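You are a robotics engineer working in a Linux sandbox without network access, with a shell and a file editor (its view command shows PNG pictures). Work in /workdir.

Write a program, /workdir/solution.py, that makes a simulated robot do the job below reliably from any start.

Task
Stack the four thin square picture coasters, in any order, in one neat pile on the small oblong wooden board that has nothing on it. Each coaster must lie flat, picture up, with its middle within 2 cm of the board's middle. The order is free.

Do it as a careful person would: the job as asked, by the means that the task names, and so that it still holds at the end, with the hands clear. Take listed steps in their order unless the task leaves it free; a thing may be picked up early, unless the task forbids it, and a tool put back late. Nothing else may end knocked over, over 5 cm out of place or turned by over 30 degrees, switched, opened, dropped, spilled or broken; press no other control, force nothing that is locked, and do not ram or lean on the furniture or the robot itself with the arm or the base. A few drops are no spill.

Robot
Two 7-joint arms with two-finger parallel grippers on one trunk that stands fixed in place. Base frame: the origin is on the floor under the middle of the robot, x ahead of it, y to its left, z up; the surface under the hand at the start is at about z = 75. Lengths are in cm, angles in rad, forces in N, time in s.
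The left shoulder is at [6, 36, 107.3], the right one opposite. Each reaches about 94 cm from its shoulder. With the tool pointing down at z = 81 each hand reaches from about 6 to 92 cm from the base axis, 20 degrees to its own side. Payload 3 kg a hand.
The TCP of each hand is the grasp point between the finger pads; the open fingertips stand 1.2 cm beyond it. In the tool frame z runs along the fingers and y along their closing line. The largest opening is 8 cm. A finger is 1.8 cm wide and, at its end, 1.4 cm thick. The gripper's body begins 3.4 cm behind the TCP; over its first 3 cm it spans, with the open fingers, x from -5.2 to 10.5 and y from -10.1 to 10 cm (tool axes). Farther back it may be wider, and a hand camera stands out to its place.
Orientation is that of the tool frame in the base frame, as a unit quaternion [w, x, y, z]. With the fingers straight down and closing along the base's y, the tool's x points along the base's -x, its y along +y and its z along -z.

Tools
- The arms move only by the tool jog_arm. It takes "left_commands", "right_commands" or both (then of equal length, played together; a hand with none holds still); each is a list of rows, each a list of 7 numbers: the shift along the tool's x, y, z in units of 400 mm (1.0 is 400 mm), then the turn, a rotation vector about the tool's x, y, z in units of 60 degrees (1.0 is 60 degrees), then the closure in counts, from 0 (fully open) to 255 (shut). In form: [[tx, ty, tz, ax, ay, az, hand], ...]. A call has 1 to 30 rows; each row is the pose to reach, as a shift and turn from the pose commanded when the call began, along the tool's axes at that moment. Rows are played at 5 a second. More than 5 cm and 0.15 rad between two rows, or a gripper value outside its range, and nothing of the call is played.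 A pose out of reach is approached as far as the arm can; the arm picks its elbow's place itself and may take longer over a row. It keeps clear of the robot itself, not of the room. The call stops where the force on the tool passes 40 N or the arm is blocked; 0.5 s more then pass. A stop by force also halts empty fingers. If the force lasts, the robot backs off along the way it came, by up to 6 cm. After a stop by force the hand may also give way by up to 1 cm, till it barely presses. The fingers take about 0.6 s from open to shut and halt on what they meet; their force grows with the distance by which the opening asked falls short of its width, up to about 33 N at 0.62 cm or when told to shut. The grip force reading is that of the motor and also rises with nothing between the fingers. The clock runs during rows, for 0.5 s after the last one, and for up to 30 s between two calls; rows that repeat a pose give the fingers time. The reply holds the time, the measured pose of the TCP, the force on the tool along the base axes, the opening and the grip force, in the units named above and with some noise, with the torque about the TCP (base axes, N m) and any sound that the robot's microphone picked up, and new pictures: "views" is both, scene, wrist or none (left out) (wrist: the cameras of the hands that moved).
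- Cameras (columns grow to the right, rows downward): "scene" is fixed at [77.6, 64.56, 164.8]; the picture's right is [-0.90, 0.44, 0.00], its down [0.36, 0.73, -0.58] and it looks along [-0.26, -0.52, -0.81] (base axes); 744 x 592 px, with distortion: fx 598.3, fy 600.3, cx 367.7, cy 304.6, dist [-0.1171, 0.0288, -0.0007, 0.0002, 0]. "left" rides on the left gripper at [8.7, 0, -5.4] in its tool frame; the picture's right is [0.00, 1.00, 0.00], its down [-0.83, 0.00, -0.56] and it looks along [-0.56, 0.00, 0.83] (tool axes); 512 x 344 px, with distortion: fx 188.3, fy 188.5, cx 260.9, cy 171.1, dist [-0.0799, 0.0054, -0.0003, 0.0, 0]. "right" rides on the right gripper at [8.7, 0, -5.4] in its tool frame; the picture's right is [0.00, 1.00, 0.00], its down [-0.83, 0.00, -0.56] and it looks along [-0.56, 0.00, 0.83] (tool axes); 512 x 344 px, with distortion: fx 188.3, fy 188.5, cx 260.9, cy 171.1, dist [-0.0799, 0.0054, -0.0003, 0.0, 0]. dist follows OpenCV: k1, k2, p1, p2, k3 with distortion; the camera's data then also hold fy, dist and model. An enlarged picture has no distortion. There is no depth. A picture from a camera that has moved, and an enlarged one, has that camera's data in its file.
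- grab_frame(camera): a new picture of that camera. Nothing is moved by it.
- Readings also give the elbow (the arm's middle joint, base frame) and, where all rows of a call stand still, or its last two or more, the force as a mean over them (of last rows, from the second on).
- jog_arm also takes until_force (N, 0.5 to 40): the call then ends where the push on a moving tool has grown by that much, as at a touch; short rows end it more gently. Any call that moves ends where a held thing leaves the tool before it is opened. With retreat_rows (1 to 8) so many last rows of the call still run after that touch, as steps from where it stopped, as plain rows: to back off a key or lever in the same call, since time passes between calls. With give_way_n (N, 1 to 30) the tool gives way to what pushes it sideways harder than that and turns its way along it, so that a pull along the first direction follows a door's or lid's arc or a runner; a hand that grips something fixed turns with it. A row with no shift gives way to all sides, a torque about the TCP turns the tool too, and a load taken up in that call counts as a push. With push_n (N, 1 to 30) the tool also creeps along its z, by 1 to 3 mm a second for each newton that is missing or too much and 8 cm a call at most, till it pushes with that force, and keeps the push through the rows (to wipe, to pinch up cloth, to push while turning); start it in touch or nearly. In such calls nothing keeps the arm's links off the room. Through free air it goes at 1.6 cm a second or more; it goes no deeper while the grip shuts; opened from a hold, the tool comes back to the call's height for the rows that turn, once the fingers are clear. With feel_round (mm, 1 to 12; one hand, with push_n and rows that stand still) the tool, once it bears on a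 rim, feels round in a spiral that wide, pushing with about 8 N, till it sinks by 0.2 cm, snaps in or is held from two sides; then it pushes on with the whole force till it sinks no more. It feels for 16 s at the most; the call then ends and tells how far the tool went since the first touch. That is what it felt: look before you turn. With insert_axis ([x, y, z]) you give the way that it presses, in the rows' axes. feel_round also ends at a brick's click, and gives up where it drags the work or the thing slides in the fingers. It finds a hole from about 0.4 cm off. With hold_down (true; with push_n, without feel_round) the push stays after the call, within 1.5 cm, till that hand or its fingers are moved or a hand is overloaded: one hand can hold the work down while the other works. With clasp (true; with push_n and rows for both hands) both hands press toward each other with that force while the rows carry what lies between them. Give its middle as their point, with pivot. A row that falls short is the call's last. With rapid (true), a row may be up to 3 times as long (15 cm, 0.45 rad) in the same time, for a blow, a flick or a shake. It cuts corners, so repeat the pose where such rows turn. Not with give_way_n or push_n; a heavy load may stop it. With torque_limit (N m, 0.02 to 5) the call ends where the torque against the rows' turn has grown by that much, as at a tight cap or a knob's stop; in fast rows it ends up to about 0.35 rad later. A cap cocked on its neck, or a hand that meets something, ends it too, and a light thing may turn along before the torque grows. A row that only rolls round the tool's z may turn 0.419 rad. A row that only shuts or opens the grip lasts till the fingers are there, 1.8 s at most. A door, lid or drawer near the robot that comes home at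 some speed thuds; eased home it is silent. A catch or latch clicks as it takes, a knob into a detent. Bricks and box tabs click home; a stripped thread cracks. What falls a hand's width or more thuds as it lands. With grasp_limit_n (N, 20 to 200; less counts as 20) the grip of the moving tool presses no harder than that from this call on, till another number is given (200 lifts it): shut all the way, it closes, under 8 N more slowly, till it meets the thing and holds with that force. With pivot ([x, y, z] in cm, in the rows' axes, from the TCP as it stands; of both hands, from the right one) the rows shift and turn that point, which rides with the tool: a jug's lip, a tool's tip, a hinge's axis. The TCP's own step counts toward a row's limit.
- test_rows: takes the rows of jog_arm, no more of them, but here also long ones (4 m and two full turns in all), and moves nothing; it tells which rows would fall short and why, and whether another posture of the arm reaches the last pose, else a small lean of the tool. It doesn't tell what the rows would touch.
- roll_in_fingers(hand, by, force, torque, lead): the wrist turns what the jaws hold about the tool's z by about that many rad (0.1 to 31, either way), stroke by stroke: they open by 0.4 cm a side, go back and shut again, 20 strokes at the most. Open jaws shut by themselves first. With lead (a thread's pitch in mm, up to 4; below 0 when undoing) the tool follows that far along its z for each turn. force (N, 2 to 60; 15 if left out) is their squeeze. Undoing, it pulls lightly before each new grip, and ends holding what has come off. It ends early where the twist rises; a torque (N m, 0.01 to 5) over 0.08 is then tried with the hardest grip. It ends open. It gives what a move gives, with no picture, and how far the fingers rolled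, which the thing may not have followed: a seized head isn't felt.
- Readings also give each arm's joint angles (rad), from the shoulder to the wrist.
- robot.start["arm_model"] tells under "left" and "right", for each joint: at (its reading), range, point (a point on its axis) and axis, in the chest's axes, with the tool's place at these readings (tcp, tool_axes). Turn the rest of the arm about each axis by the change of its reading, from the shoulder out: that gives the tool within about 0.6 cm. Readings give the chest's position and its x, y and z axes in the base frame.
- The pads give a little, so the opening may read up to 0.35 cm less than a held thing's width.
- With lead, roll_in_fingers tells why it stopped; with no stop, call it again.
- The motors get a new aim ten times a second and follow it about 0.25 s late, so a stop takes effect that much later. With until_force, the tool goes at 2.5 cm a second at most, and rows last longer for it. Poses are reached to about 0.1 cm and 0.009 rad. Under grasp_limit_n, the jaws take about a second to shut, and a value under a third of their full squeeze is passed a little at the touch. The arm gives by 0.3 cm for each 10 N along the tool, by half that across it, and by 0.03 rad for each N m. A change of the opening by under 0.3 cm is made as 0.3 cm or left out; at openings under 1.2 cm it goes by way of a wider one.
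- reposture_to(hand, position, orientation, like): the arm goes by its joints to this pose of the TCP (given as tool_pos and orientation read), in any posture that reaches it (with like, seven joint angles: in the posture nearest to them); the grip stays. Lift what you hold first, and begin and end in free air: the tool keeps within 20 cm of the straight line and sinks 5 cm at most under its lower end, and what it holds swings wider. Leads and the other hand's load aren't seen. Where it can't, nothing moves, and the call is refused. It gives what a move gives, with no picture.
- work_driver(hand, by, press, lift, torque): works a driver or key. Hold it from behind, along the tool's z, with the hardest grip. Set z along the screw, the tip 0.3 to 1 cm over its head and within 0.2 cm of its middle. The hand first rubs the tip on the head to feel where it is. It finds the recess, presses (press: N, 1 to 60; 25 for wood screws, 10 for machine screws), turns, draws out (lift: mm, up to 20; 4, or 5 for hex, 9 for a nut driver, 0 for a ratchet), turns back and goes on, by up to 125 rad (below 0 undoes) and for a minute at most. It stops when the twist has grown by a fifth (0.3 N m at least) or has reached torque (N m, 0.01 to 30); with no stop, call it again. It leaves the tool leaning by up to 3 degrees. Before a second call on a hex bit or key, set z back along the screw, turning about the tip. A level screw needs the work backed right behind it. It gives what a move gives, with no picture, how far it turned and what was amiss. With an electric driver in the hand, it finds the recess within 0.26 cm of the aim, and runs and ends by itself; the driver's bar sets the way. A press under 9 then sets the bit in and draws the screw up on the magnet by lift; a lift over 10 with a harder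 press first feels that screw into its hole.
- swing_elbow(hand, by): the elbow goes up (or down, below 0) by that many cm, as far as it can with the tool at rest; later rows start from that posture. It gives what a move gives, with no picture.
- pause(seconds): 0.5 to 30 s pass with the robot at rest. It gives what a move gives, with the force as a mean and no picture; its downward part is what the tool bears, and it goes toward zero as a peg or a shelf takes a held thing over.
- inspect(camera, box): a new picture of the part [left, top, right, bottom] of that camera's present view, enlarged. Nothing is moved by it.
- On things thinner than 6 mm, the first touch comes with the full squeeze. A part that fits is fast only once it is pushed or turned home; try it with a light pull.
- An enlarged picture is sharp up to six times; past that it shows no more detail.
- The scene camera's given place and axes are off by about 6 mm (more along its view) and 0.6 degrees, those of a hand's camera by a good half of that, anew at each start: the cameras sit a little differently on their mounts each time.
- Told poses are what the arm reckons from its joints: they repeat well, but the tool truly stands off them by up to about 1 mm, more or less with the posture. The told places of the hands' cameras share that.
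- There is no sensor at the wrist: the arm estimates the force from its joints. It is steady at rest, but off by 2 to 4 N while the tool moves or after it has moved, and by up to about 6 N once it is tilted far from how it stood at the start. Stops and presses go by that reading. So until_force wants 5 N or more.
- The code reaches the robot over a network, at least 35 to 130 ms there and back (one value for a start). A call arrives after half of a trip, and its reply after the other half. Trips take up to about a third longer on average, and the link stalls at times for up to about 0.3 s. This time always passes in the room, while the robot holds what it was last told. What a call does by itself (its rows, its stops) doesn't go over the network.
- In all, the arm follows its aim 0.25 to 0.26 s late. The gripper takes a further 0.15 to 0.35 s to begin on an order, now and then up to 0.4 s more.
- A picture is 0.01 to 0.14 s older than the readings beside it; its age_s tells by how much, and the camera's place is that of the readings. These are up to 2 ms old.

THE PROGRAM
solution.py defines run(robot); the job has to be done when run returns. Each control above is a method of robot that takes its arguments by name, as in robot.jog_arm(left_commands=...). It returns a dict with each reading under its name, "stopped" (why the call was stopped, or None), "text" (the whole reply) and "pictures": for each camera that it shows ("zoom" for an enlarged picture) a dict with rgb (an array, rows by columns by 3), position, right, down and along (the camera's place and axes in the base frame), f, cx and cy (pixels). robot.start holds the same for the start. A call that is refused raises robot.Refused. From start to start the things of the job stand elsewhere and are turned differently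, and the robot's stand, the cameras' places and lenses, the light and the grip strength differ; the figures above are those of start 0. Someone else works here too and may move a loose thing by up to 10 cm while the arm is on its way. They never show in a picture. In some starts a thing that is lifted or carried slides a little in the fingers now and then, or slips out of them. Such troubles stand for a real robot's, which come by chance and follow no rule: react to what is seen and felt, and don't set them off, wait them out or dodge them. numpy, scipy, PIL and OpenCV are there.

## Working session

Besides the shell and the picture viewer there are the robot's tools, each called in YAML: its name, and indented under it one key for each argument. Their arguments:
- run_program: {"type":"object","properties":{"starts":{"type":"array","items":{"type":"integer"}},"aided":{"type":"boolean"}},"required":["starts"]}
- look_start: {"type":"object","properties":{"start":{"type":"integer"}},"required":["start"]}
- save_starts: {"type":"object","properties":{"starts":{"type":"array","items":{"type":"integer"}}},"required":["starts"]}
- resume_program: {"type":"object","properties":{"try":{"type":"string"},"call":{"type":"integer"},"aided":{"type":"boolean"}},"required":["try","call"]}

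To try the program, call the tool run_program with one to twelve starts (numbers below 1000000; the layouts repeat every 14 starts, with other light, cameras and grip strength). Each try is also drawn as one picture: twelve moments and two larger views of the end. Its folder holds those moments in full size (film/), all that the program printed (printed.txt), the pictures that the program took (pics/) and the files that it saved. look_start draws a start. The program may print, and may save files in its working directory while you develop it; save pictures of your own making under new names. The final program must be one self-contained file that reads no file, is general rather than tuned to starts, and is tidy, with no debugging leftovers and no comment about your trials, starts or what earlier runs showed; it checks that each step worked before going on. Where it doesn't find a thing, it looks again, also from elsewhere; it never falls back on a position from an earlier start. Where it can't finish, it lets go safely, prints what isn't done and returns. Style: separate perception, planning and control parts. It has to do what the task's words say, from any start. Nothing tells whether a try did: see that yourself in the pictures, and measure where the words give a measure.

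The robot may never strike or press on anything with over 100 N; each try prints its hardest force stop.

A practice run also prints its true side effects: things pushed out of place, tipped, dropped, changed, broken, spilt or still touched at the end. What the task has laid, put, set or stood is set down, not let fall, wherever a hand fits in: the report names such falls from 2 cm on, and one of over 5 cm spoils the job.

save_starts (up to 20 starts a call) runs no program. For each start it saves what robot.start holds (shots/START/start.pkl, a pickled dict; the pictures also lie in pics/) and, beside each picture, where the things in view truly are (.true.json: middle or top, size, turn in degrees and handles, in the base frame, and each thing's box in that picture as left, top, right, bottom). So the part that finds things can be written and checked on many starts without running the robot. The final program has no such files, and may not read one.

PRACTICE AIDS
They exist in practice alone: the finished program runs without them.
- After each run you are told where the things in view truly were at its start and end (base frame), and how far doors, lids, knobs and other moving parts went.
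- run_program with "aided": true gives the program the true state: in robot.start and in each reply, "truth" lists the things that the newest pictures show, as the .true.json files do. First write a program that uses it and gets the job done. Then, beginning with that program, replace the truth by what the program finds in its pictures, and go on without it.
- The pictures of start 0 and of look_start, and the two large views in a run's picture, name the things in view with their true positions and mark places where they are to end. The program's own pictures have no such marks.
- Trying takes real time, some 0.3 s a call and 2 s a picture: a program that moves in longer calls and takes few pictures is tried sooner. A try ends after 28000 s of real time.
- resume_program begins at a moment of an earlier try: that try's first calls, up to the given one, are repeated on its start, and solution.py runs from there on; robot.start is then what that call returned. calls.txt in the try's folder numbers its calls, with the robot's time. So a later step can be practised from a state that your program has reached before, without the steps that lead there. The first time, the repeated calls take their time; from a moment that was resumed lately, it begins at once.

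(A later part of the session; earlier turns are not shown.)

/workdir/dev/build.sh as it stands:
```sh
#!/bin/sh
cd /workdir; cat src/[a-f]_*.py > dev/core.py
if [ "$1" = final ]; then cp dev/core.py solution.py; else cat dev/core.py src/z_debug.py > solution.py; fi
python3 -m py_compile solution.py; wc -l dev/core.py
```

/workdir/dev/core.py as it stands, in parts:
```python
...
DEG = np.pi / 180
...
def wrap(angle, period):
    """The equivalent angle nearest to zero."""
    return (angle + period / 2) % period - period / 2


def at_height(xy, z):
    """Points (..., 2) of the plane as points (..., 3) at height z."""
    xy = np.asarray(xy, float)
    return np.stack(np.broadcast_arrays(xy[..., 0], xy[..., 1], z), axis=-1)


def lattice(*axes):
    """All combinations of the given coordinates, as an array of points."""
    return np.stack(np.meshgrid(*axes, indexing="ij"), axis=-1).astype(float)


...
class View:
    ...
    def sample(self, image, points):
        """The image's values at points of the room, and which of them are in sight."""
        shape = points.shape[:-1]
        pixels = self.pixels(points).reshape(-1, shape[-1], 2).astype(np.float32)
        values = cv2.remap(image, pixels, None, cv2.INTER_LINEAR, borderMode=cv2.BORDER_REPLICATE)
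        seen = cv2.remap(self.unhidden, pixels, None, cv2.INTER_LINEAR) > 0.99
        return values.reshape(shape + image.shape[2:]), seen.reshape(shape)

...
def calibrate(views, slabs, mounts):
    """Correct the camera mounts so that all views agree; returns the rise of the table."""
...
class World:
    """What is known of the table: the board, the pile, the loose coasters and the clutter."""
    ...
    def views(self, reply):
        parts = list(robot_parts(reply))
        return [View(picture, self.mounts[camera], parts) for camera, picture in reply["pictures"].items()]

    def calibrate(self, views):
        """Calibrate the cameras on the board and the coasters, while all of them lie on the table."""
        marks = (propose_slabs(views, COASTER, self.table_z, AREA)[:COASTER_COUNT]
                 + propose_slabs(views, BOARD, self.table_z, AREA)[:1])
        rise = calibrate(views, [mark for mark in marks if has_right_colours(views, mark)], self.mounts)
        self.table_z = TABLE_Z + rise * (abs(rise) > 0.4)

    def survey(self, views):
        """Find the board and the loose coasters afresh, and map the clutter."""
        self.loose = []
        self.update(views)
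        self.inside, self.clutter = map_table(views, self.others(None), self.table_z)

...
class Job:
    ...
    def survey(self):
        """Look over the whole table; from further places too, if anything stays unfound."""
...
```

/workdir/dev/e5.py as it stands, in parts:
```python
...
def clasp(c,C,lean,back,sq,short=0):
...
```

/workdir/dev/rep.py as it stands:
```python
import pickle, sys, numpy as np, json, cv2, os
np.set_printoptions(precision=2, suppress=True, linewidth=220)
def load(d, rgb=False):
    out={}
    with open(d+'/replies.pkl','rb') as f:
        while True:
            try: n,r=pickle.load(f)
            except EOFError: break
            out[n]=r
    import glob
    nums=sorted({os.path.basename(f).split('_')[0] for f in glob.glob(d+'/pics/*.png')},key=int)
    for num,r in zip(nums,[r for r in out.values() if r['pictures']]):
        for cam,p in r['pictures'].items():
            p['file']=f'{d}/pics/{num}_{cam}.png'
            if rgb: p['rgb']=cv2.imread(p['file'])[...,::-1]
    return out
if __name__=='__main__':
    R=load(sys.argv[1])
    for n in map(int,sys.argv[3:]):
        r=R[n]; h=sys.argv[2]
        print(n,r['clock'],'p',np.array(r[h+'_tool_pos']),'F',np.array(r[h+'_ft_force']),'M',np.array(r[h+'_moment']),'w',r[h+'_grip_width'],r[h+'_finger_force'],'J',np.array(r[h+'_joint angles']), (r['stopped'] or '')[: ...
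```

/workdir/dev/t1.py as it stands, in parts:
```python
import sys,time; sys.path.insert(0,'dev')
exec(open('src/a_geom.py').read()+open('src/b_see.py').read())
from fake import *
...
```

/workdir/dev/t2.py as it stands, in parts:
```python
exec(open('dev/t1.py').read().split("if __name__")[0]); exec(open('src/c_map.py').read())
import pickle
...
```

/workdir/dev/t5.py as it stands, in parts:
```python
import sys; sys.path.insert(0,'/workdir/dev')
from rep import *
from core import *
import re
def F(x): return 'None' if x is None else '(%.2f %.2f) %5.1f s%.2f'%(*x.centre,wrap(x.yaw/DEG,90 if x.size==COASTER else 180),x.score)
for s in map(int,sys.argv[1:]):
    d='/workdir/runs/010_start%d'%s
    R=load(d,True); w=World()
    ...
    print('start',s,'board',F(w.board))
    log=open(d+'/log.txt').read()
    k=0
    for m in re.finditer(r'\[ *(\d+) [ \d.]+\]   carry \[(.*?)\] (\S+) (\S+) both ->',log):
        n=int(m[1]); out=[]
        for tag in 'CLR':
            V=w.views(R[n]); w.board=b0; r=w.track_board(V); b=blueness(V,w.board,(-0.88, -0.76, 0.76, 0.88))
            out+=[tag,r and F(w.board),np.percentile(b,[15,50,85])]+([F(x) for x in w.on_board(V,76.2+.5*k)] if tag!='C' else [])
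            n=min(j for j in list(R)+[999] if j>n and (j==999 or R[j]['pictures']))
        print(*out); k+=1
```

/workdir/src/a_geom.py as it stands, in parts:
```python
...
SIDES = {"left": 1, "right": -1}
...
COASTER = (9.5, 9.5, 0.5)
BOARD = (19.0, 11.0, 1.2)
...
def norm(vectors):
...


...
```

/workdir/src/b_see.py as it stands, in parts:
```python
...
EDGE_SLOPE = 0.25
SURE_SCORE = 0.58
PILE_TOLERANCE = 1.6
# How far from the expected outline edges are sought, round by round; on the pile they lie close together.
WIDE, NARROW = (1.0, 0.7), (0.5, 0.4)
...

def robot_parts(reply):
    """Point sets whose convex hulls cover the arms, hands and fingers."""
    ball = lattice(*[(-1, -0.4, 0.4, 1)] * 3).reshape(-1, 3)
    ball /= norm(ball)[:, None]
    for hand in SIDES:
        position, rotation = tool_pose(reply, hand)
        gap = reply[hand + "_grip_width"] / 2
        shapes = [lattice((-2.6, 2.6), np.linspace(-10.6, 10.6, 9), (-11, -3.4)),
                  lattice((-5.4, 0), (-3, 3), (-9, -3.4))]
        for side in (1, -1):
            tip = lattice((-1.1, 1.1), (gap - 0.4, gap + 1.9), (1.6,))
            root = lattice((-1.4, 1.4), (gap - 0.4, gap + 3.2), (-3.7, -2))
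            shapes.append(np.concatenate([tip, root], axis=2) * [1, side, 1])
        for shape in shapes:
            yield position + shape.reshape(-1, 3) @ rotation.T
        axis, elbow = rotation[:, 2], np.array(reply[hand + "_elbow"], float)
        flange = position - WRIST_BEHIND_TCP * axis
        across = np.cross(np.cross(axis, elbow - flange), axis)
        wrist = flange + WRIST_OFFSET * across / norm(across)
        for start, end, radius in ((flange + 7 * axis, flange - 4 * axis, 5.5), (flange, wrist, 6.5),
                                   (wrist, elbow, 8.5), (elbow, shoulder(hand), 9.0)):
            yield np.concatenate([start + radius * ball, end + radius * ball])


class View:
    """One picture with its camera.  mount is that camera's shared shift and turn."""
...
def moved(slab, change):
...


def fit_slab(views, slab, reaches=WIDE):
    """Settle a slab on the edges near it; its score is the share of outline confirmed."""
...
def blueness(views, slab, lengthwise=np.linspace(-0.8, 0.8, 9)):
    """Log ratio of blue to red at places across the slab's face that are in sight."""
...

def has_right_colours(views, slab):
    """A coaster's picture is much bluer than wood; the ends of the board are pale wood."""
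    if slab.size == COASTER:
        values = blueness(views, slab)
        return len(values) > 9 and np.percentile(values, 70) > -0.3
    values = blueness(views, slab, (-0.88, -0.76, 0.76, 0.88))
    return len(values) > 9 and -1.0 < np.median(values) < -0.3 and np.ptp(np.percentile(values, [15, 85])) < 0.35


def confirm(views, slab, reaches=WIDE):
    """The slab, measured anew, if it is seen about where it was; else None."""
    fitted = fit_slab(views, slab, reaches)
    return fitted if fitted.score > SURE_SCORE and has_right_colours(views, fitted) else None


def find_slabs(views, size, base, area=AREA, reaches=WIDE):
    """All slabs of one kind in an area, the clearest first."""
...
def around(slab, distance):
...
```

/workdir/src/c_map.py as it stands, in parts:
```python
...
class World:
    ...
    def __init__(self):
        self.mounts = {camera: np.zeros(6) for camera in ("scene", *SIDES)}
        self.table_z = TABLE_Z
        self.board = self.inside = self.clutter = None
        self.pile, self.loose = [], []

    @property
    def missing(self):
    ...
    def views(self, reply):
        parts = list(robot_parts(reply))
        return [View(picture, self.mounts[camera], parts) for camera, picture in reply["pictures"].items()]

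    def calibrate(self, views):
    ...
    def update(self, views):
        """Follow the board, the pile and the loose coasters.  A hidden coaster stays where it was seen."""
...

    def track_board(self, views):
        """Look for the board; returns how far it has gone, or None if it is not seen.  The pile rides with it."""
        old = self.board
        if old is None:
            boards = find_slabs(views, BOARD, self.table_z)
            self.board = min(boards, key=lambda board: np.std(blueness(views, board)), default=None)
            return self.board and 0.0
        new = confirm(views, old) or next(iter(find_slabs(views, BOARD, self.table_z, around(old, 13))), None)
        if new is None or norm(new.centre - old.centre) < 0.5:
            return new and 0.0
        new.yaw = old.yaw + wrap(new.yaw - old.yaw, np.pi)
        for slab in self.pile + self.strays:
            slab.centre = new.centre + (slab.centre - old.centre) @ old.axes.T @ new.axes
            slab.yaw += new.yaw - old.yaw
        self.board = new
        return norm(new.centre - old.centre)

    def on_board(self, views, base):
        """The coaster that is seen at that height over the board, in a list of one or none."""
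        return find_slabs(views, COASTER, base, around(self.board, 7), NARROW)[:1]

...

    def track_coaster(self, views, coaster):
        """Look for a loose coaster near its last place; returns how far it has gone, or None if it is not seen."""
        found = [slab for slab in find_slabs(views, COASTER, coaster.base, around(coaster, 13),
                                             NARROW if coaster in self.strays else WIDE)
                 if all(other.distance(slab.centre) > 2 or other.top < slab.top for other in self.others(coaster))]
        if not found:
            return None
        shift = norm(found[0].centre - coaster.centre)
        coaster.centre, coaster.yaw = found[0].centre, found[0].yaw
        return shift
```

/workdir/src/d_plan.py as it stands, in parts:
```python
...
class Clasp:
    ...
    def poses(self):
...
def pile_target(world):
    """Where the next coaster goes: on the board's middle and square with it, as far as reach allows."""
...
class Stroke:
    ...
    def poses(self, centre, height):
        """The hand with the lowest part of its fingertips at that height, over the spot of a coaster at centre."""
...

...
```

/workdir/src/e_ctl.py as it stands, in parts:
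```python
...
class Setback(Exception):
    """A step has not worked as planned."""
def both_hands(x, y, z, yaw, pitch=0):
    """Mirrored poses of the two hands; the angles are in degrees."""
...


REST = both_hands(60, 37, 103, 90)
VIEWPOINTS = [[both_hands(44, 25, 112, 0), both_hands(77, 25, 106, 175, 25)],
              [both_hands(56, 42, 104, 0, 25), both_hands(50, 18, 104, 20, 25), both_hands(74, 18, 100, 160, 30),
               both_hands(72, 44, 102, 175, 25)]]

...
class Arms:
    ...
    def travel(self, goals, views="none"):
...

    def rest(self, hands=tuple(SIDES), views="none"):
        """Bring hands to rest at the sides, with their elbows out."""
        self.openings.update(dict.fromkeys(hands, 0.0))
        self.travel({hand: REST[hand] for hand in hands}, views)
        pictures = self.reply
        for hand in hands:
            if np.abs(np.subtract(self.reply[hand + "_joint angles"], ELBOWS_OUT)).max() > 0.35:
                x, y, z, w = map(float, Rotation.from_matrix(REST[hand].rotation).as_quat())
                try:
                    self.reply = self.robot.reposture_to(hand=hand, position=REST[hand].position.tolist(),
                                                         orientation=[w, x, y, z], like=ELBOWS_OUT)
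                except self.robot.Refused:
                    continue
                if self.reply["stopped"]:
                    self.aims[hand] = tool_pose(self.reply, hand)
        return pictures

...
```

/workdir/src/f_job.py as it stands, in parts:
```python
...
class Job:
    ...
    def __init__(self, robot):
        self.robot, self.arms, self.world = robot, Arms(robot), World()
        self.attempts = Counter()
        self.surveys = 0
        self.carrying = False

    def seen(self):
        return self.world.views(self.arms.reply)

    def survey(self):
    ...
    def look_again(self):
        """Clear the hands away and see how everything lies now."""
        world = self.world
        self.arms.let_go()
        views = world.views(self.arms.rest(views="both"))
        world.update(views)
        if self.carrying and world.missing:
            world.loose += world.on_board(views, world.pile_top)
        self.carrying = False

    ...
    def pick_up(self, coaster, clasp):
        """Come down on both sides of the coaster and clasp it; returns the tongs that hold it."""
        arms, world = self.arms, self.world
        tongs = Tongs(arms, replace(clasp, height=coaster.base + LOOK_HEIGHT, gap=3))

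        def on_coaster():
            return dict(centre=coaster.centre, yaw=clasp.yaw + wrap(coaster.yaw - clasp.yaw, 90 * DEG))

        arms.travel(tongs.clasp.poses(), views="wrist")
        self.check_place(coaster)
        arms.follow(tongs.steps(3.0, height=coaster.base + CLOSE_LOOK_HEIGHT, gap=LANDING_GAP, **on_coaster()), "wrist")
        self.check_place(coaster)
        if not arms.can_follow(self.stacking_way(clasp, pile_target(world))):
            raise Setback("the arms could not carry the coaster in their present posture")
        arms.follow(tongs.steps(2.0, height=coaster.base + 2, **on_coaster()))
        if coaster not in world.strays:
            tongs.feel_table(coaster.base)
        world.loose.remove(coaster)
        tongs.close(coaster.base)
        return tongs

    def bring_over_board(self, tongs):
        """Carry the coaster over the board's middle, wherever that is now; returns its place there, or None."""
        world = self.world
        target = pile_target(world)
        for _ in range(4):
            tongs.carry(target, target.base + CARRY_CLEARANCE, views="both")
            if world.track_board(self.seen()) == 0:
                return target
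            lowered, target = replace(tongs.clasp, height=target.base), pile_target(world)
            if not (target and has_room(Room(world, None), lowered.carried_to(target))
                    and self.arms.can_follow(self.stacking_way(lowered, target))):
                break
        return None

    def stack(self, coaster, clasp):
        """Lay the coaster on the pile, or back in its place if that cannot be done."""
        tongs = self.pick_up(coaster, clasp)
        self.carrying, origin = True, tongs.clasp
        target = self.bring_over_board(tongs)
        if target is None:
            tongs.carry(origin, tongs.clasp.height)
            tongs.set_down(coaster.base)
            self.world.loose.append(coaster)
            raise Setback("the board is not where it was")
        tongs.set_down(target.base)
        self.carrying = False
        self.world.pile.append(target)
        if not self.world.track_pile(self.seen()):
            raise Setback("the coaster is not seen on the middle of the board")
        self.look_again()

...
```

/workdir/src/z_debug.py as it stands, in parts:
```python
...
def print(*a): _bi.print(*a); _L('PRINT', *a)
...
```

View /workdir/my/m.png

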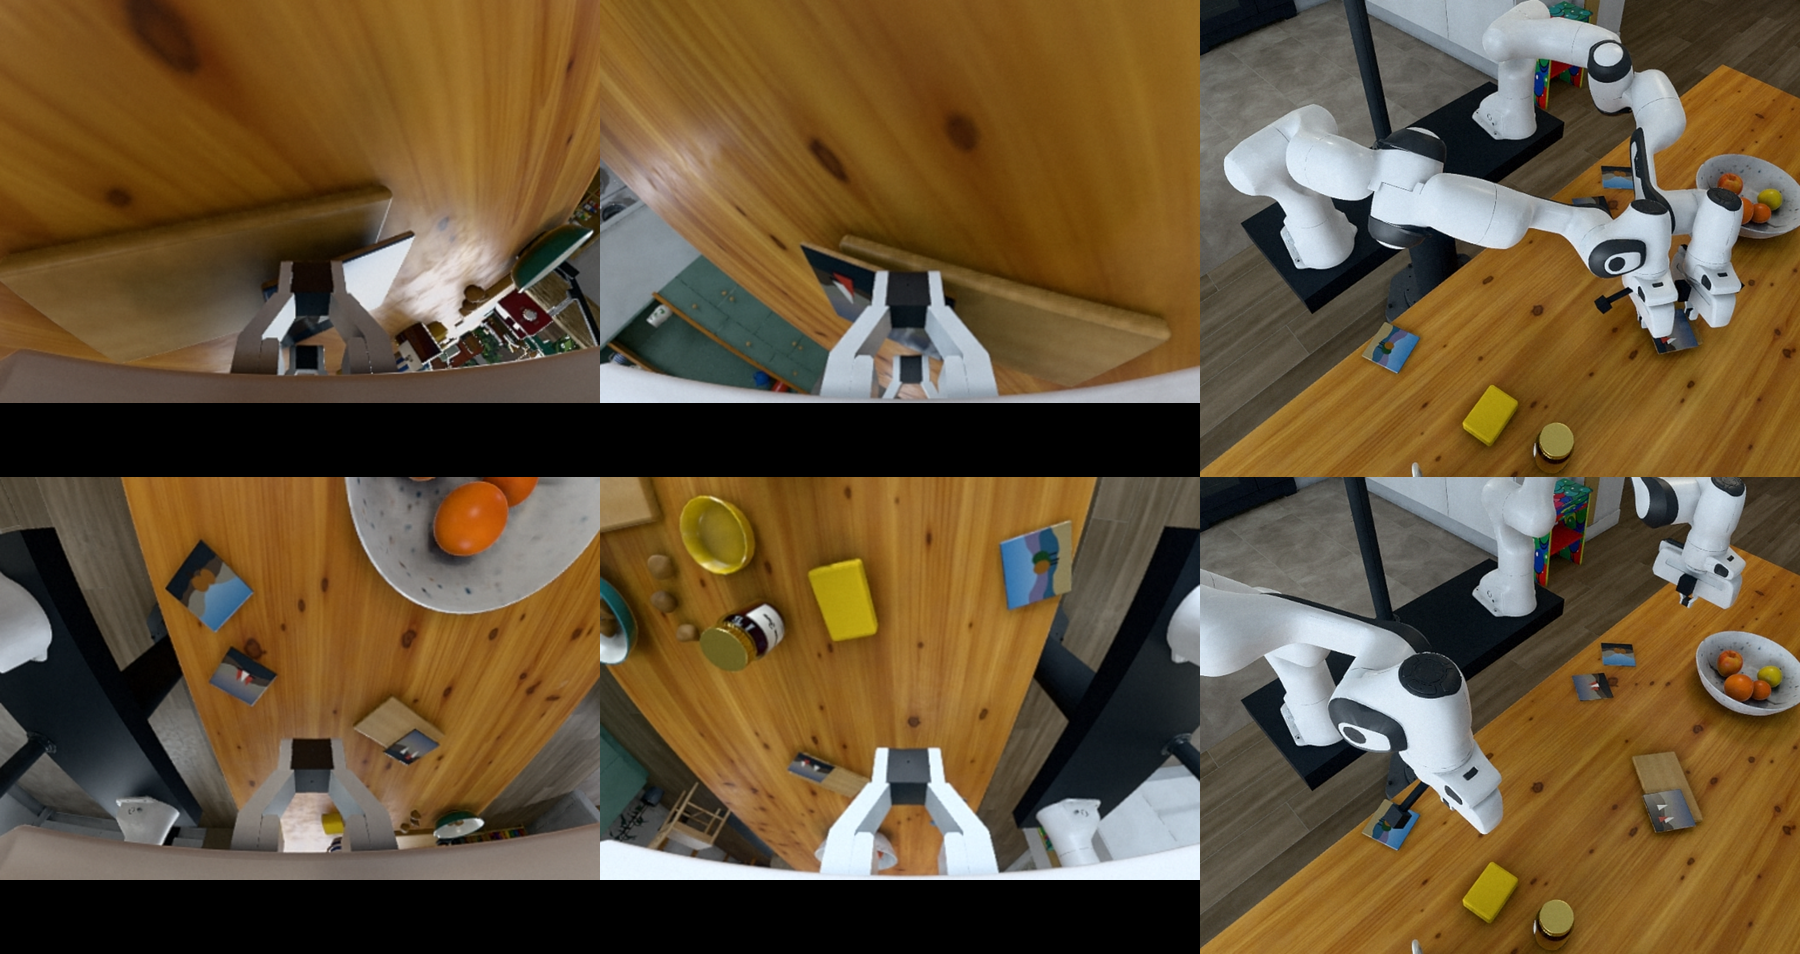

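```bash
cd /workdir && python3 - <<'E'
import re
p='src/b_see.py'; s=open(p).read()
old=s[s.index('def has_right_colours'):s.index('def confirm')]
new='''def has_right_colours(views, slab):
    """A coaster's picture is much bluer than wood; at least one end of the board shows pale wood."""
    if slab.size == COASTER:
        values = blueness(views, slab)
        return len(values) > 9 and np.percentile(values, 70) > -0.3
    ends = [blueness(views, slab, (0.76 * end, 0.88 * end)) for end in (1, -1)]
    return any(len(values) > 5 and -1.0 < np.median(values) < -0.3 and np.ptp(np.percentile(values, [15, 85])) < 0.35
               for values in ends)


'''
s=s.replace(old,new)
open(p,'w').write(s)
p='src/c_map.py'; s=open(p).read()
old=s[s.index('    def on_board'):s.index('    def track_coaster')]
new='''    def on_board(self, views, expected):
        """The coaster that is seen over the board at the height of the expected one, or None."""
        there = confirm(views, expected, NARROW)
        found = find_slabs(views, COASTER, expected.base, around(self.board, 7), NARROW)
        return found[0] if found and (there is None or found[0].score > there.score + 0.12) else there

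    def track_pile(self, views):
        """Tells whether the top coaster is seen on the board's middle; one seen off it is loose again."""
        top = self.track_board(views) is not None and self.pile and self.on_board(views, self.pile[-1])
        if not top:
            return False
        self.pile.pop()
        centred = norm(top.centre - self.board.centre) < PILE_TOLERANCE
        (self.pile if centred else self.loose).append(top)
        return centred

'''
s=s.replace(old,new)
old=s[s.index('        new = confirm(views, old) or'):s.index('        new.yaw = old.yaw')]
new='''        same = fit_slab(views, old)
        if same.score > KNOWN_SCORE and norm(same.centre - old.centre) < 0.5:
            return 0.0
        new = confirm(views, same) or next(iter(find_slabs(views, BOARD, self.table_z, around(old, 13))), None)
        if new is None:
            return None
'''
s=s.replace(old,new)
open(p,'w').write(s)
p='src/b_see.py'; s=open(p).read()
s=s.replace("SURE_SCORE = 0.58\n","# Shares of an outline that have to be seen, for a new place and for one that is known.\nSURE_SCORE, KNOWN_SCORE = 0.58, 0.5\n")
open(p,'w').write(s)
p='src/f_job.py'; s=open(p).read()
s=s.replace("            world.loose += world.on_board(views, world.pile_top)\n","            world.loose += filter(None, [world.on_board(views, replace(world.board, size=COASTER, base=world.pile_top))])\n")
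open(p,'w').write(s)
p='dev/t5.py'; s=open(p).read()
s=s.replace("([F(x) for x in w.on_board(V,76.2+.5*k)] if tag!='C' else [])","([F(w.on_board(V,replace(b0,size=COASTER,base=76.2+.5*k)))] if tag!='C' else [F(fit_slab(V,b0))])").replace(",np.percentile(b,[15,50,85])","")
open(p,'w').write(s)
E
sh dev/build.sh && python3 dev/t5.py 0 13 5 8
```

```text
1222 dev/core.py
start 0 board (59.24 4.55) -77.5 s0.99
C 0.0 (59.23 4.60) -77.8 s0.72 L 0.0 (59.24 4.51)  13.0 s0.86 R 0.0 (59.75 0.16)  12.6 s0.68
C 0.0 (59.23 4.58) -77.9 s0.69 L 0.0 (59.79 4.62)  11.5 s0.98 R 0.0 (59.99 4.46)  11.4 s0.85
C 0.0 (59.24 4.62) -78.0 s0.70 L 0.0 (59.40 4.83)  11.6 s0.98 R 0.0 (59.50 4.80)  13.1 s0.83
C 0.0 (59.33 4.37) -78.5 s0.61 L 0.0 (59.29 4.59)  11.9 s0.78 R None (59.59 4.22)  13.3 s0.90
start 13 board (71.20 11.96)  -0.4 s0.99
C 0.0 (71.21 11.95)  -0.3 s0.74 L 0.0 (71.20 11.96)   1.2 s0.69 R 0.0 (71.19 11.98)  -0.1 s0.92
C 0.0 (71.21 11.94)  -0.4 s0.80 L 0.0 (71.29 11.90)  -0.0 s0.96 R 0.0 (71.32 11.87)   0.6 s0.87
C 0.0 (71.23 11.98)  -0.7 s0.78 L 0.0 (71.22 11.72)  -1.1 s0.80 R 0.0 (71.29 11.49)   0.1 s0.98
C 0.0 (71.20 11.93)  -0.3 s0.68 L 0.0 (71.12 11.65)  -0.7 s0.81 R 0.0 (71.20 11.58)  -0.3 s0.86
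start 5 board (59.35 -1.53)  16.2 s0.99
C 0.0 (59.44 -1.57)  16.7 s0.83 L 0.0 (59.33 -1.59)  15.5 s0.86 R 0.0 (59.20 -1.58)  15.9 s0.97
C 0.0 (59.43 -1.52)  16.2 s0.81 L 0.0 (59.28 -1.55)  17.4 s0.98 R 0.0 (59.22 -1.55)  17.1 s0.90
C 0.0 (59.45 -1.52)  16.4 s0.76 L 0.0 (59.53 -1.80)  16.0 s0.93 R 0.0 (59.51 -1.56)  16.8 s0.97
C 0.0 (59.41 -1.52)  16.2 s0.79 L 0.0 (59.39 -1.54)  16.9 s0.98 R 0.0 (59.44 -1.59)  17.0 s0.92
start 8 board (83.82 3.67) -36.8 s0.95
C None (84.18 3.89) -38.2 s0.20 L (80.21 8.87) -38.0 s0.68 (83.87 3.47) -36.1 s0.93 R (80.84 8.27) -37.8 s0.64 (83.92 3.54) -36.7 s0.98
C (80.05 8.52) -35.2 s0.69 (83.41 4.45) -37.4 s0.42 L (79.49 14.51)  51.7 s0.65 (83.79 3.34) -38.2 s0.97 R (80.23 8.75) -38.1 s0.68 (83.84 3.43) -37.8 s0.98
C (80.01 8.54) -36.3 s0.71 (83.59 4.54) -37.1 s0.33 L (80.18 8.91) -37.7 s0.69 (83.85 3.36) -37.8 s0.92 R (80.22 8.75) -38.0 s0.69 (83.85 3.41) -37.3 s0.98
```

```bash
cd /workdir && cat > dev/t7.py <<'E'
import sys; sys.path.insert(0,'/workdir/dev')
from rep import *
from core import *
import re
def F(x): return 'None' if x is None else '(%.2f %.2f) %5.1f s%.2f'%(*x.centre,wrap(x.yaw/DEG,90 if x.size==COASTER else 180),x.score)
d='/workdir/runs/010_start0'
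R=load(d,True); w=World()
V=sum([w.views(R[n]) for n in (0,1,3,4)],[]); w.calibrate(V); w.survey(V); b0=w.board
log=open(d+'/log.txt').read()
n=int(next(re.finditer(r'\[ *(\d+) [ \d.]+\]   carry \[(.*?)\] (\S+) (\S+) both ->',log))[1])
for _ in range(2): n=min(j for j in R if j>n and R[j]['pictures'])
V=w.views(R[n]); e=replace(b0,size=COASTER,base=76.2)
f=fit_slab(V,e,NARROW); print(F(f),np.percentile(blueness(V,f),[30,50,70]))
for v in V: print(F(fit_slab([v],e,NARROW)))
for x in find_slabs(V,COASTER,76.2,around(b0,7),NARROW): print(F(x),np.percentile(blueness(V,x),[30,50,70]))
g=at_height(lattice(np.arange(-13,13,.05),np.arange(-13,13,.05))+b0.centre,76.7)
ims=[]
for v in V:
    im,seen=v.sample(v.rgb,g); ims.append(im*(0.5+0.5*seen[...,None]))
cv2.imwrite('my/m.png',np.hstack(ims)[...,::-1])
E
python3 dev/t7.py
```

```text
(58.87 4.53)  11.6 s0.57 [0.09 0.38 0.67]
(58.87 4.53)  11.6 s0.57
(59.24 4.55)  12.5 s0.00
(59.24 4.55)  12.5 s0.00
(59.75 0.16)  12.6 s0.68 [-0.46 -0.36  0.52][ WARN:0@8.452] global loadsave.cpp:1063 imwrite_ Unsupported depth image for selected encoder is fallbacked to CV_8U.
```

View /workdir/my/m.png

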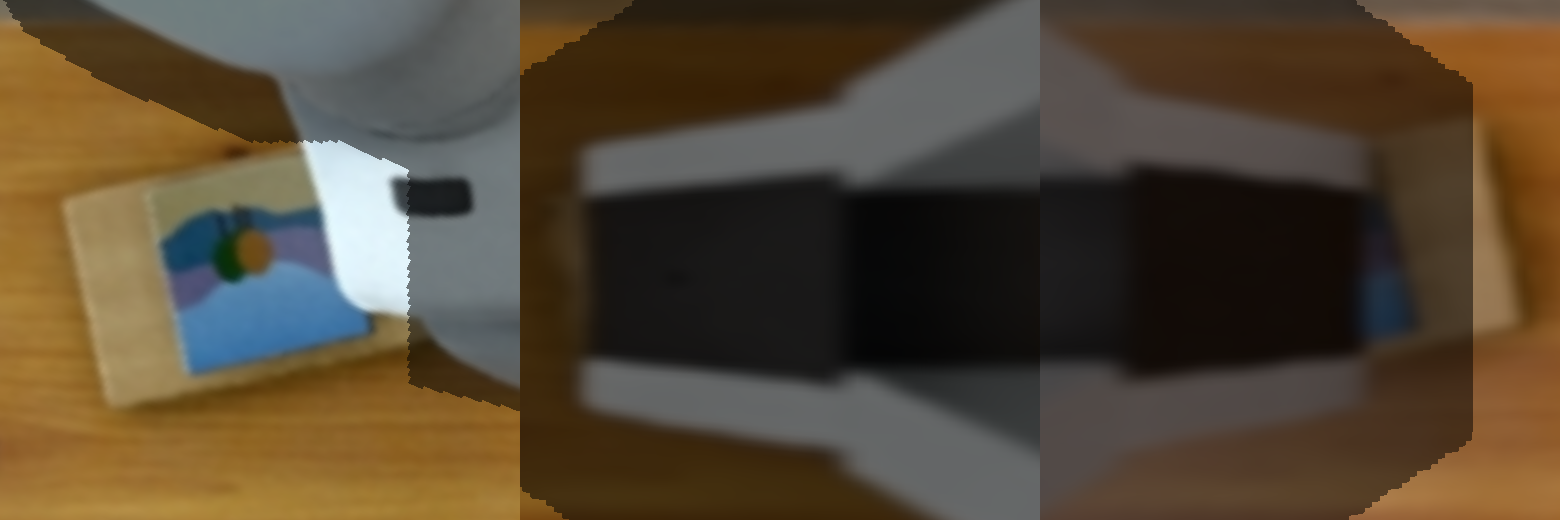

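```bash
cd /workdir && cat >> dev/t7.py <<'E'
v=V[0]; print(R[n]['left_tool_pos'],R[n]['right_tool_pos'],R[n]['left_orientation'],R[n]['pictures']['scene'].get('age_s'),R[n]['pictures']['scene']['file'])
cv2.imwrite('my/m.png',cv2.resize((v.rgb*(0.6+0.4*v.unhidden[...,None]))[...,::-1].astype(np.uint8),None,fx=1.6,fy=1.6))
E
python3 dev/t7.py
```

```text
(58.87 4.53)  11.6 s0.57 [0.09 0.38 0.67]
(58.87 4.53)  11.6 s0.57
(59.24 4.55)  12.5 s0.00
(59.24 4.55)  12.5 s0.00
(59.75 0.16)  12.6 s0.68 [-0.46 -0.36  0.52]
[60.02, 36.96, 102.96] [59.94, -36.99, 102.98] [0.001, 0.708, 0.706, -0.001] 0.035 /workdir/runs/010_start0/pics/021_scene.png[ WARN:0@7.827] global loadsave.cpp:1063 imwrite_ Unsupported depth image for selected encoder is fallbacked to CV_8U.
```

View /workdir/my/m.png

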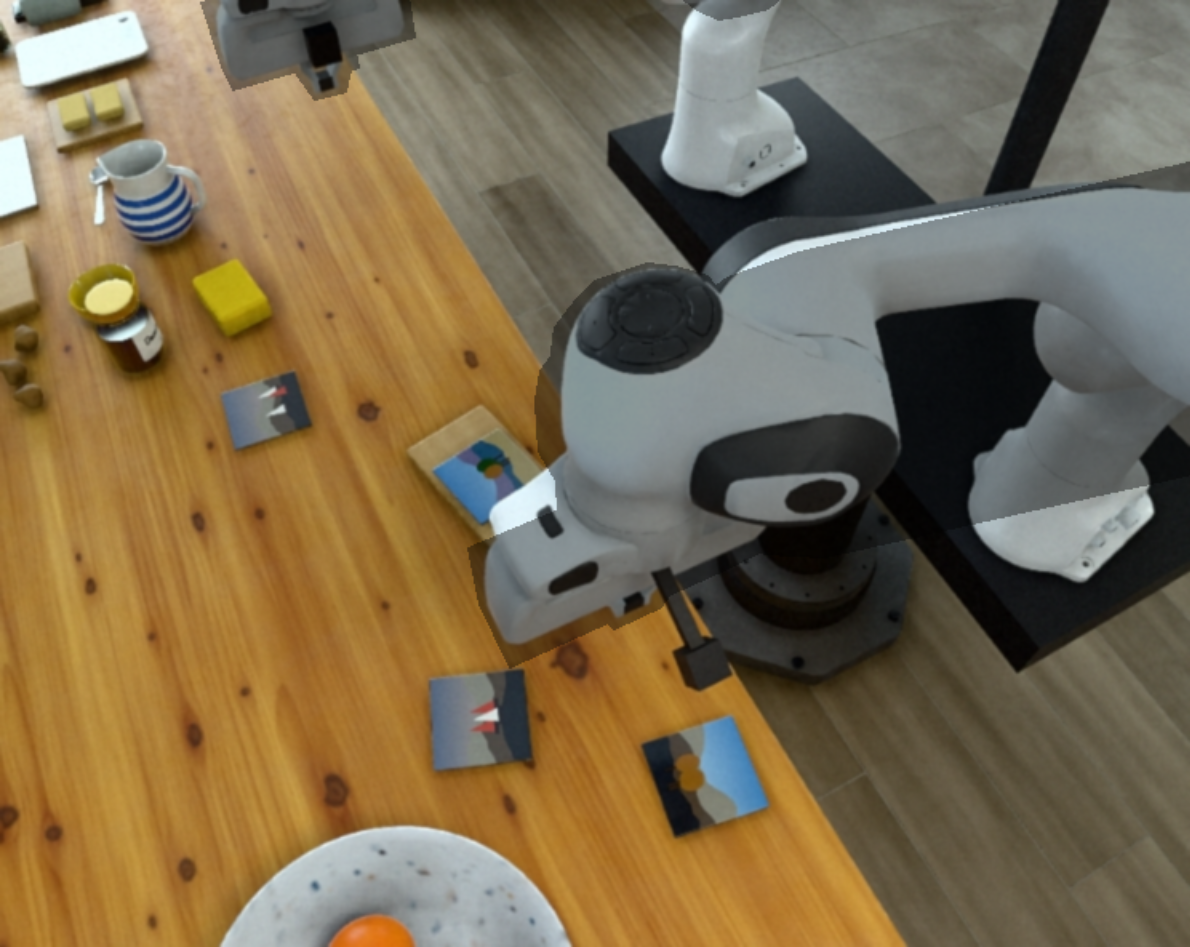

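```bash
cd /workdir && python3 - <<'E'
def sub(p,a,b):
    s=open(p).read(); assert s.count(a)==1,(p,a,s.count(a)); open(p,'w').write(s.replace(a,b))
sub('src/b_see.py','''                  lattice((-5.4, 0), (-3, 3), (-9, -3.4))]
''','''                  lattice((-5.4, 0), (-3, 3), (-9, -3.4)),
                  np.concatenate([4 * ball + [0, 0, -14], 3.5 * ball + [-5, 5, -14]])]
        if camera != hand:
            shapes.append(np.concatenate([2.4 * ball + [9.4, 0, -6.4], ball + [2, 0, -11]]))
''')
sub('src/b_see.py','''def robot_parts(reply):
    """Point sets whose convex hulls cover the arms, hands and fingers."""''','''def robot_parts(reply, camera):
    """Point sets whose convex hulls cover the arms, hands, fingers and other cameras."""''')
sub('src/c_map.py','''        parts = list(robot_parts(reply))
        return [View(picture, self.mounts[camera], parts) for camera, picture in reply["pictures"].items()]
''','''        return [View(picture, self.mounts[camera], robot_parts(reply, camera))
                for camera, picture in reply["pictures"].items()]
''')
sub('src/b_see.py','''# Shares of an outline that have to be seen, for a new place and for one that is known.
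SURE_SCORE, KNOWN_SCORE = 0.58, 0.5
''','''# Shares of an outline that have to be seen: in a known place, in a new one, and in a new one on the board.
KNOWN_SCORE, SURE_SCORE, CLEAR_SCORE = 0.5, 0.58, 0.75
''')
sub('src/b_see.py','''def confirm(views, slab, reaches=WIDE):''','''def confirm(views, slab, reaches=WIDE, least_score=SURE_SCORE):''')
sub('src/b_see.py','''fitted.score > SURE_SCORE and''','''fitted.score > least_score and''')
sub('src/c_map.py','''        there = confirm(views, expected, NARROW)
        found = find_slabs(views, COASTER, expected.base, around(self.board, 7), NARROW)
        return found[0] if found and (there is None or found[0].score > there.score + 0.12) else there
''','''        there = confirm(views, expected, NARROW, KNOWN_SCORE)
        found = find_slabs(views, COASTER, expected.base, around(self.board, 7), NARROW)
        return found[0] if found and found[0].score > max(CLEAR_SCORE, there.score + 0.12 if there else 0) else there
''')
sub('src/c_map.py','''        new = confirm(views, same) or next(iter(find_slabs(views, BOARD, self.table_z, around(old, 13))), None)
        if new is None:
            return None
''','''        found = [confirm(views, same), *find_slabs(views, BOARD, self.table_z, around(old, 13))]
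        new = max((board for board in found if board and abs(wrap(board.yaw - old.yaw, np.pi)) < 60 * DEG),
                  key=lambda board: board.score, default=None)
        if new is None:
            return None
''')
sub('src/c_map.py','''        self.loose = []
        self.update(views)
''','''        if self.board and self.track_board(views) is None:
            self.board = None
        self.loose = self.strays
        self.update(views)
''')
sub('src/e_ctl.py','''        self.openings.update(dict.fromkeys(hands, 0.0))
''','''        self.openings.update({hand: REST_OPENINGS[hand] for hand in hands})
''')
sub('src/e_ctl.py','''REST = both_hands(60, 37, 103, 90)
''','''REST = both_hands(60, 37, 103, 90)
# Open fingers hide other parts of the table from their camera than shut ones do.
REST_OPENINGS = {"left": 0.0, "right": 8.0}
''')
sub('src/f_job.py','''        arms.travel(tongs.clasp.poses(), views="wrist")
''','''        arms.openings = dict.fromkeys(SIDES, 0.0)
        arms.travel(tongs.clasp.poses(), views="wrist")
''')
sub('src/f_job.py','''            if world.track_board(self.seen()) == 0:
                return target
            lowered, target = replace(tongs.clasp, height=target.base), pile_target(world)
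            if not (target and has_room''','''            shift = world.track_board(self.seen())
            if shift == 0 or (shift is None and world.board is self.hidden_board):
                return target
            lowered, target = replace(tongs.clasp, height=target.base), pile_target(world)
            if not (shift and target and has_room''')
sub('src/f_job.py','''            self.world.loose.append(coaster)
            raise Setback("the board is not where it was")
''','''            self.world.loose.append(coaster)
            self.hidden_board, self.world.clutter = self.world.board, None
            raise Setback("the board is not seen where it was")
''')
sub('src/f_job.py','''        self.carrying = False

    def seen''','''        self.carrying = False
        # A board that was not seen under the hands; a survey replaces it if it has really moved.
        self.hidden_board = None

    def seen''')
E
sh dev/build.sh && python3 dev/t5.py 0 8 && python3 dev/t7.py
```

```text
1236 dev/core.py
start 0 board (59.24 4.54) -77.5 s0.99
C 0.0 (59.26 4.65) -78.0 s0.90 L 0.0 (59.24 4.51)  13.0 s0.86 R 0.0 (59.23 4.57)  12.4 s0.84
C 0.0 (59.24 4.59) -78.0 s0.75 L 0.0 (59.80 4.59)  11.6 s0.94 R 0.0 (59.77 4.58)  11.6 s0.83
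C 0.0 (59.24 4.64) -78.0 s0.71 L 0.0 (59.41 4.83)  11.6 s0.98 R 0.0 (59.65 4.85)  11.9 s0.88
C 0.0 (59.32 4.38) -78.3 s0.60 L 0.0 (59.29 4.63)  11.9 s0.80 R None (59.69 4.20)  13.9 s0.91
start 8 board (83.82 3.67) -36.8 s0.95
C None (84.15 3.92) -38.4 s0.21 L (80.21 8.87) -38.0 s0.69 (83.87 3.47) -36.2 s0.93 R (80.86 8.27) -37.8 s0.66 (83.92 3.54) -36.7 s0.98
C (80.03 8.54) -35.1 s0.69 (83.41 4.45) -37.4 s0.41 L None (83.79 3.33) -38.2 s0.97 R (80.24 8.75) -38.1 s0.69 (83.85 3.43) -37.7 s0.98
C (80.01 8.55) -36.4 s0.71 (83.60 4.54) -37.1 s0.36 L (80.18 8.91) -37.8 s0.70 (83.86 3.36) -37.8 s0.92 R (80.24 8.75) -37.9 s0.70 (83.85 3.41) -37.3 s0.98
(59.23 4.57)  12.4 s0.84 [0.66 0.73 0.77]
(59.23 4.57)  12.4 s0.84
(59.24 4.54)  12.5 s0.00
(59.24 4.54)  12.5 s0.00
(59.31 4.41)  13.0 s0.85 [0.66 0.72 0.77]
[60.02, 36.96, 102.96] [59.94, -36.99, 102.98] [0.001, 0.708, 0.706, -0.001] 0.035 /workdir/runs/010_start0/pics/021_scene.png[ WARN:0@7.997] global loadsave.cpp:1063 imwrite_ Unsupported depth image for selected encoder is fallbacked to CV_8U.
```

View /workdir/my/m.png

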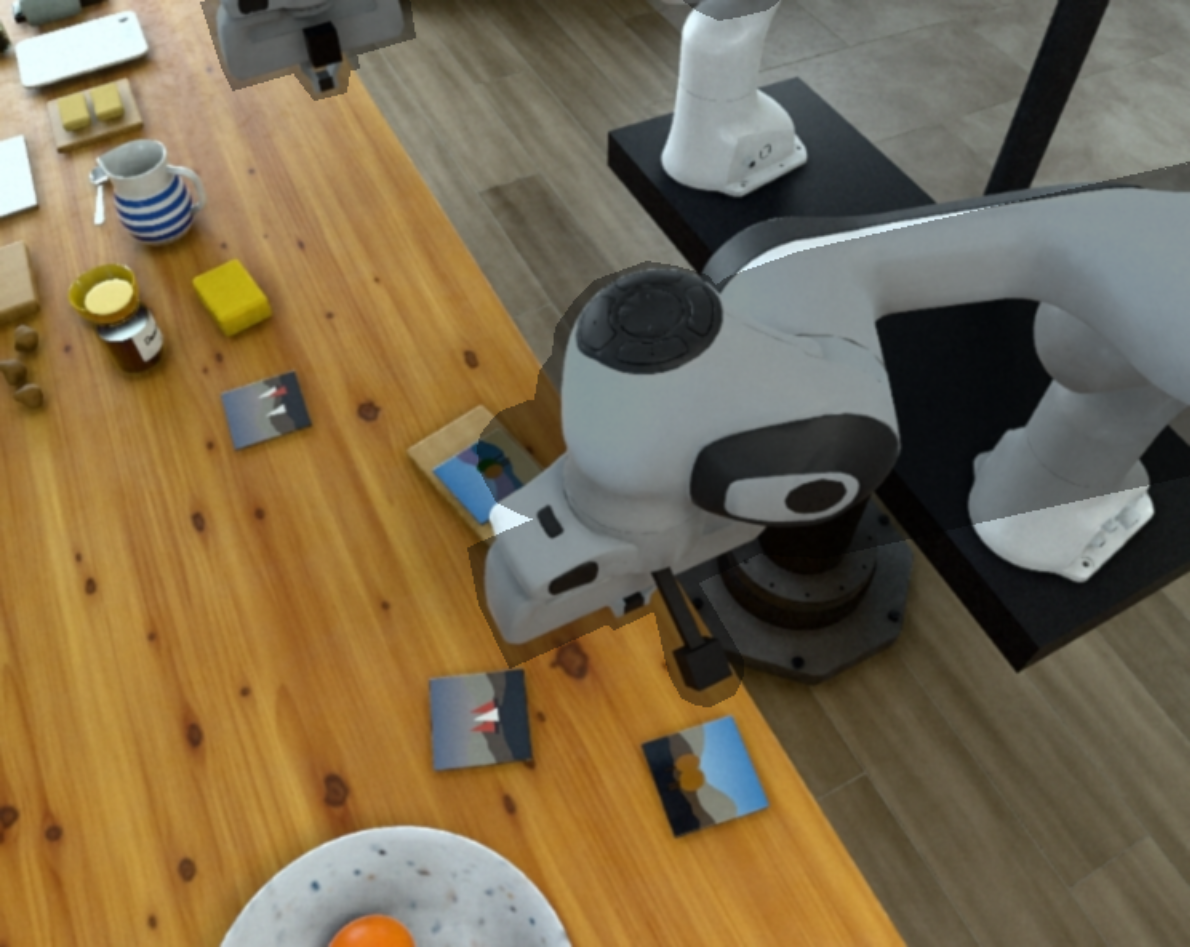

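```bash
cd /workdir && sed -i 's/3.5 \* ball + \[-5, 5, -14\]/3.2 * ball + [0, 6.5, -14]/' src/b_see.py && sh dev/build.sh && python3 dev/t7.py && python3 -c "
from PIL import Image
Image.open('my/m.png').crop((300,250,900,750)).save('my/m.png')"
```

```text
1236 dev/core.py
(58.87 4.52)  11.6 s0.70 [0.13 0.52 0.7 ]
(58.87 4.52)  11.6 s0.70
(59.24 4.54)  12.5 s0.00
(59.24 4.54)  12.5 s0.00
(58.86 4.29)  13.4 s0.73 [-0.19  0.46  0.69]
[60.02, 36.96, 102.96] [59.94, -36.99, 102.98] [0.001, 0.708, 0.706, -0.001] 0.035 /workdir/runs/010_start0/pics/021_scene.png
[ WARN:0@9.176] global loadsave.cpp:1063 imwrite_ Unsupported depth image for selected encoder is fallbacked to CV_8U.
```

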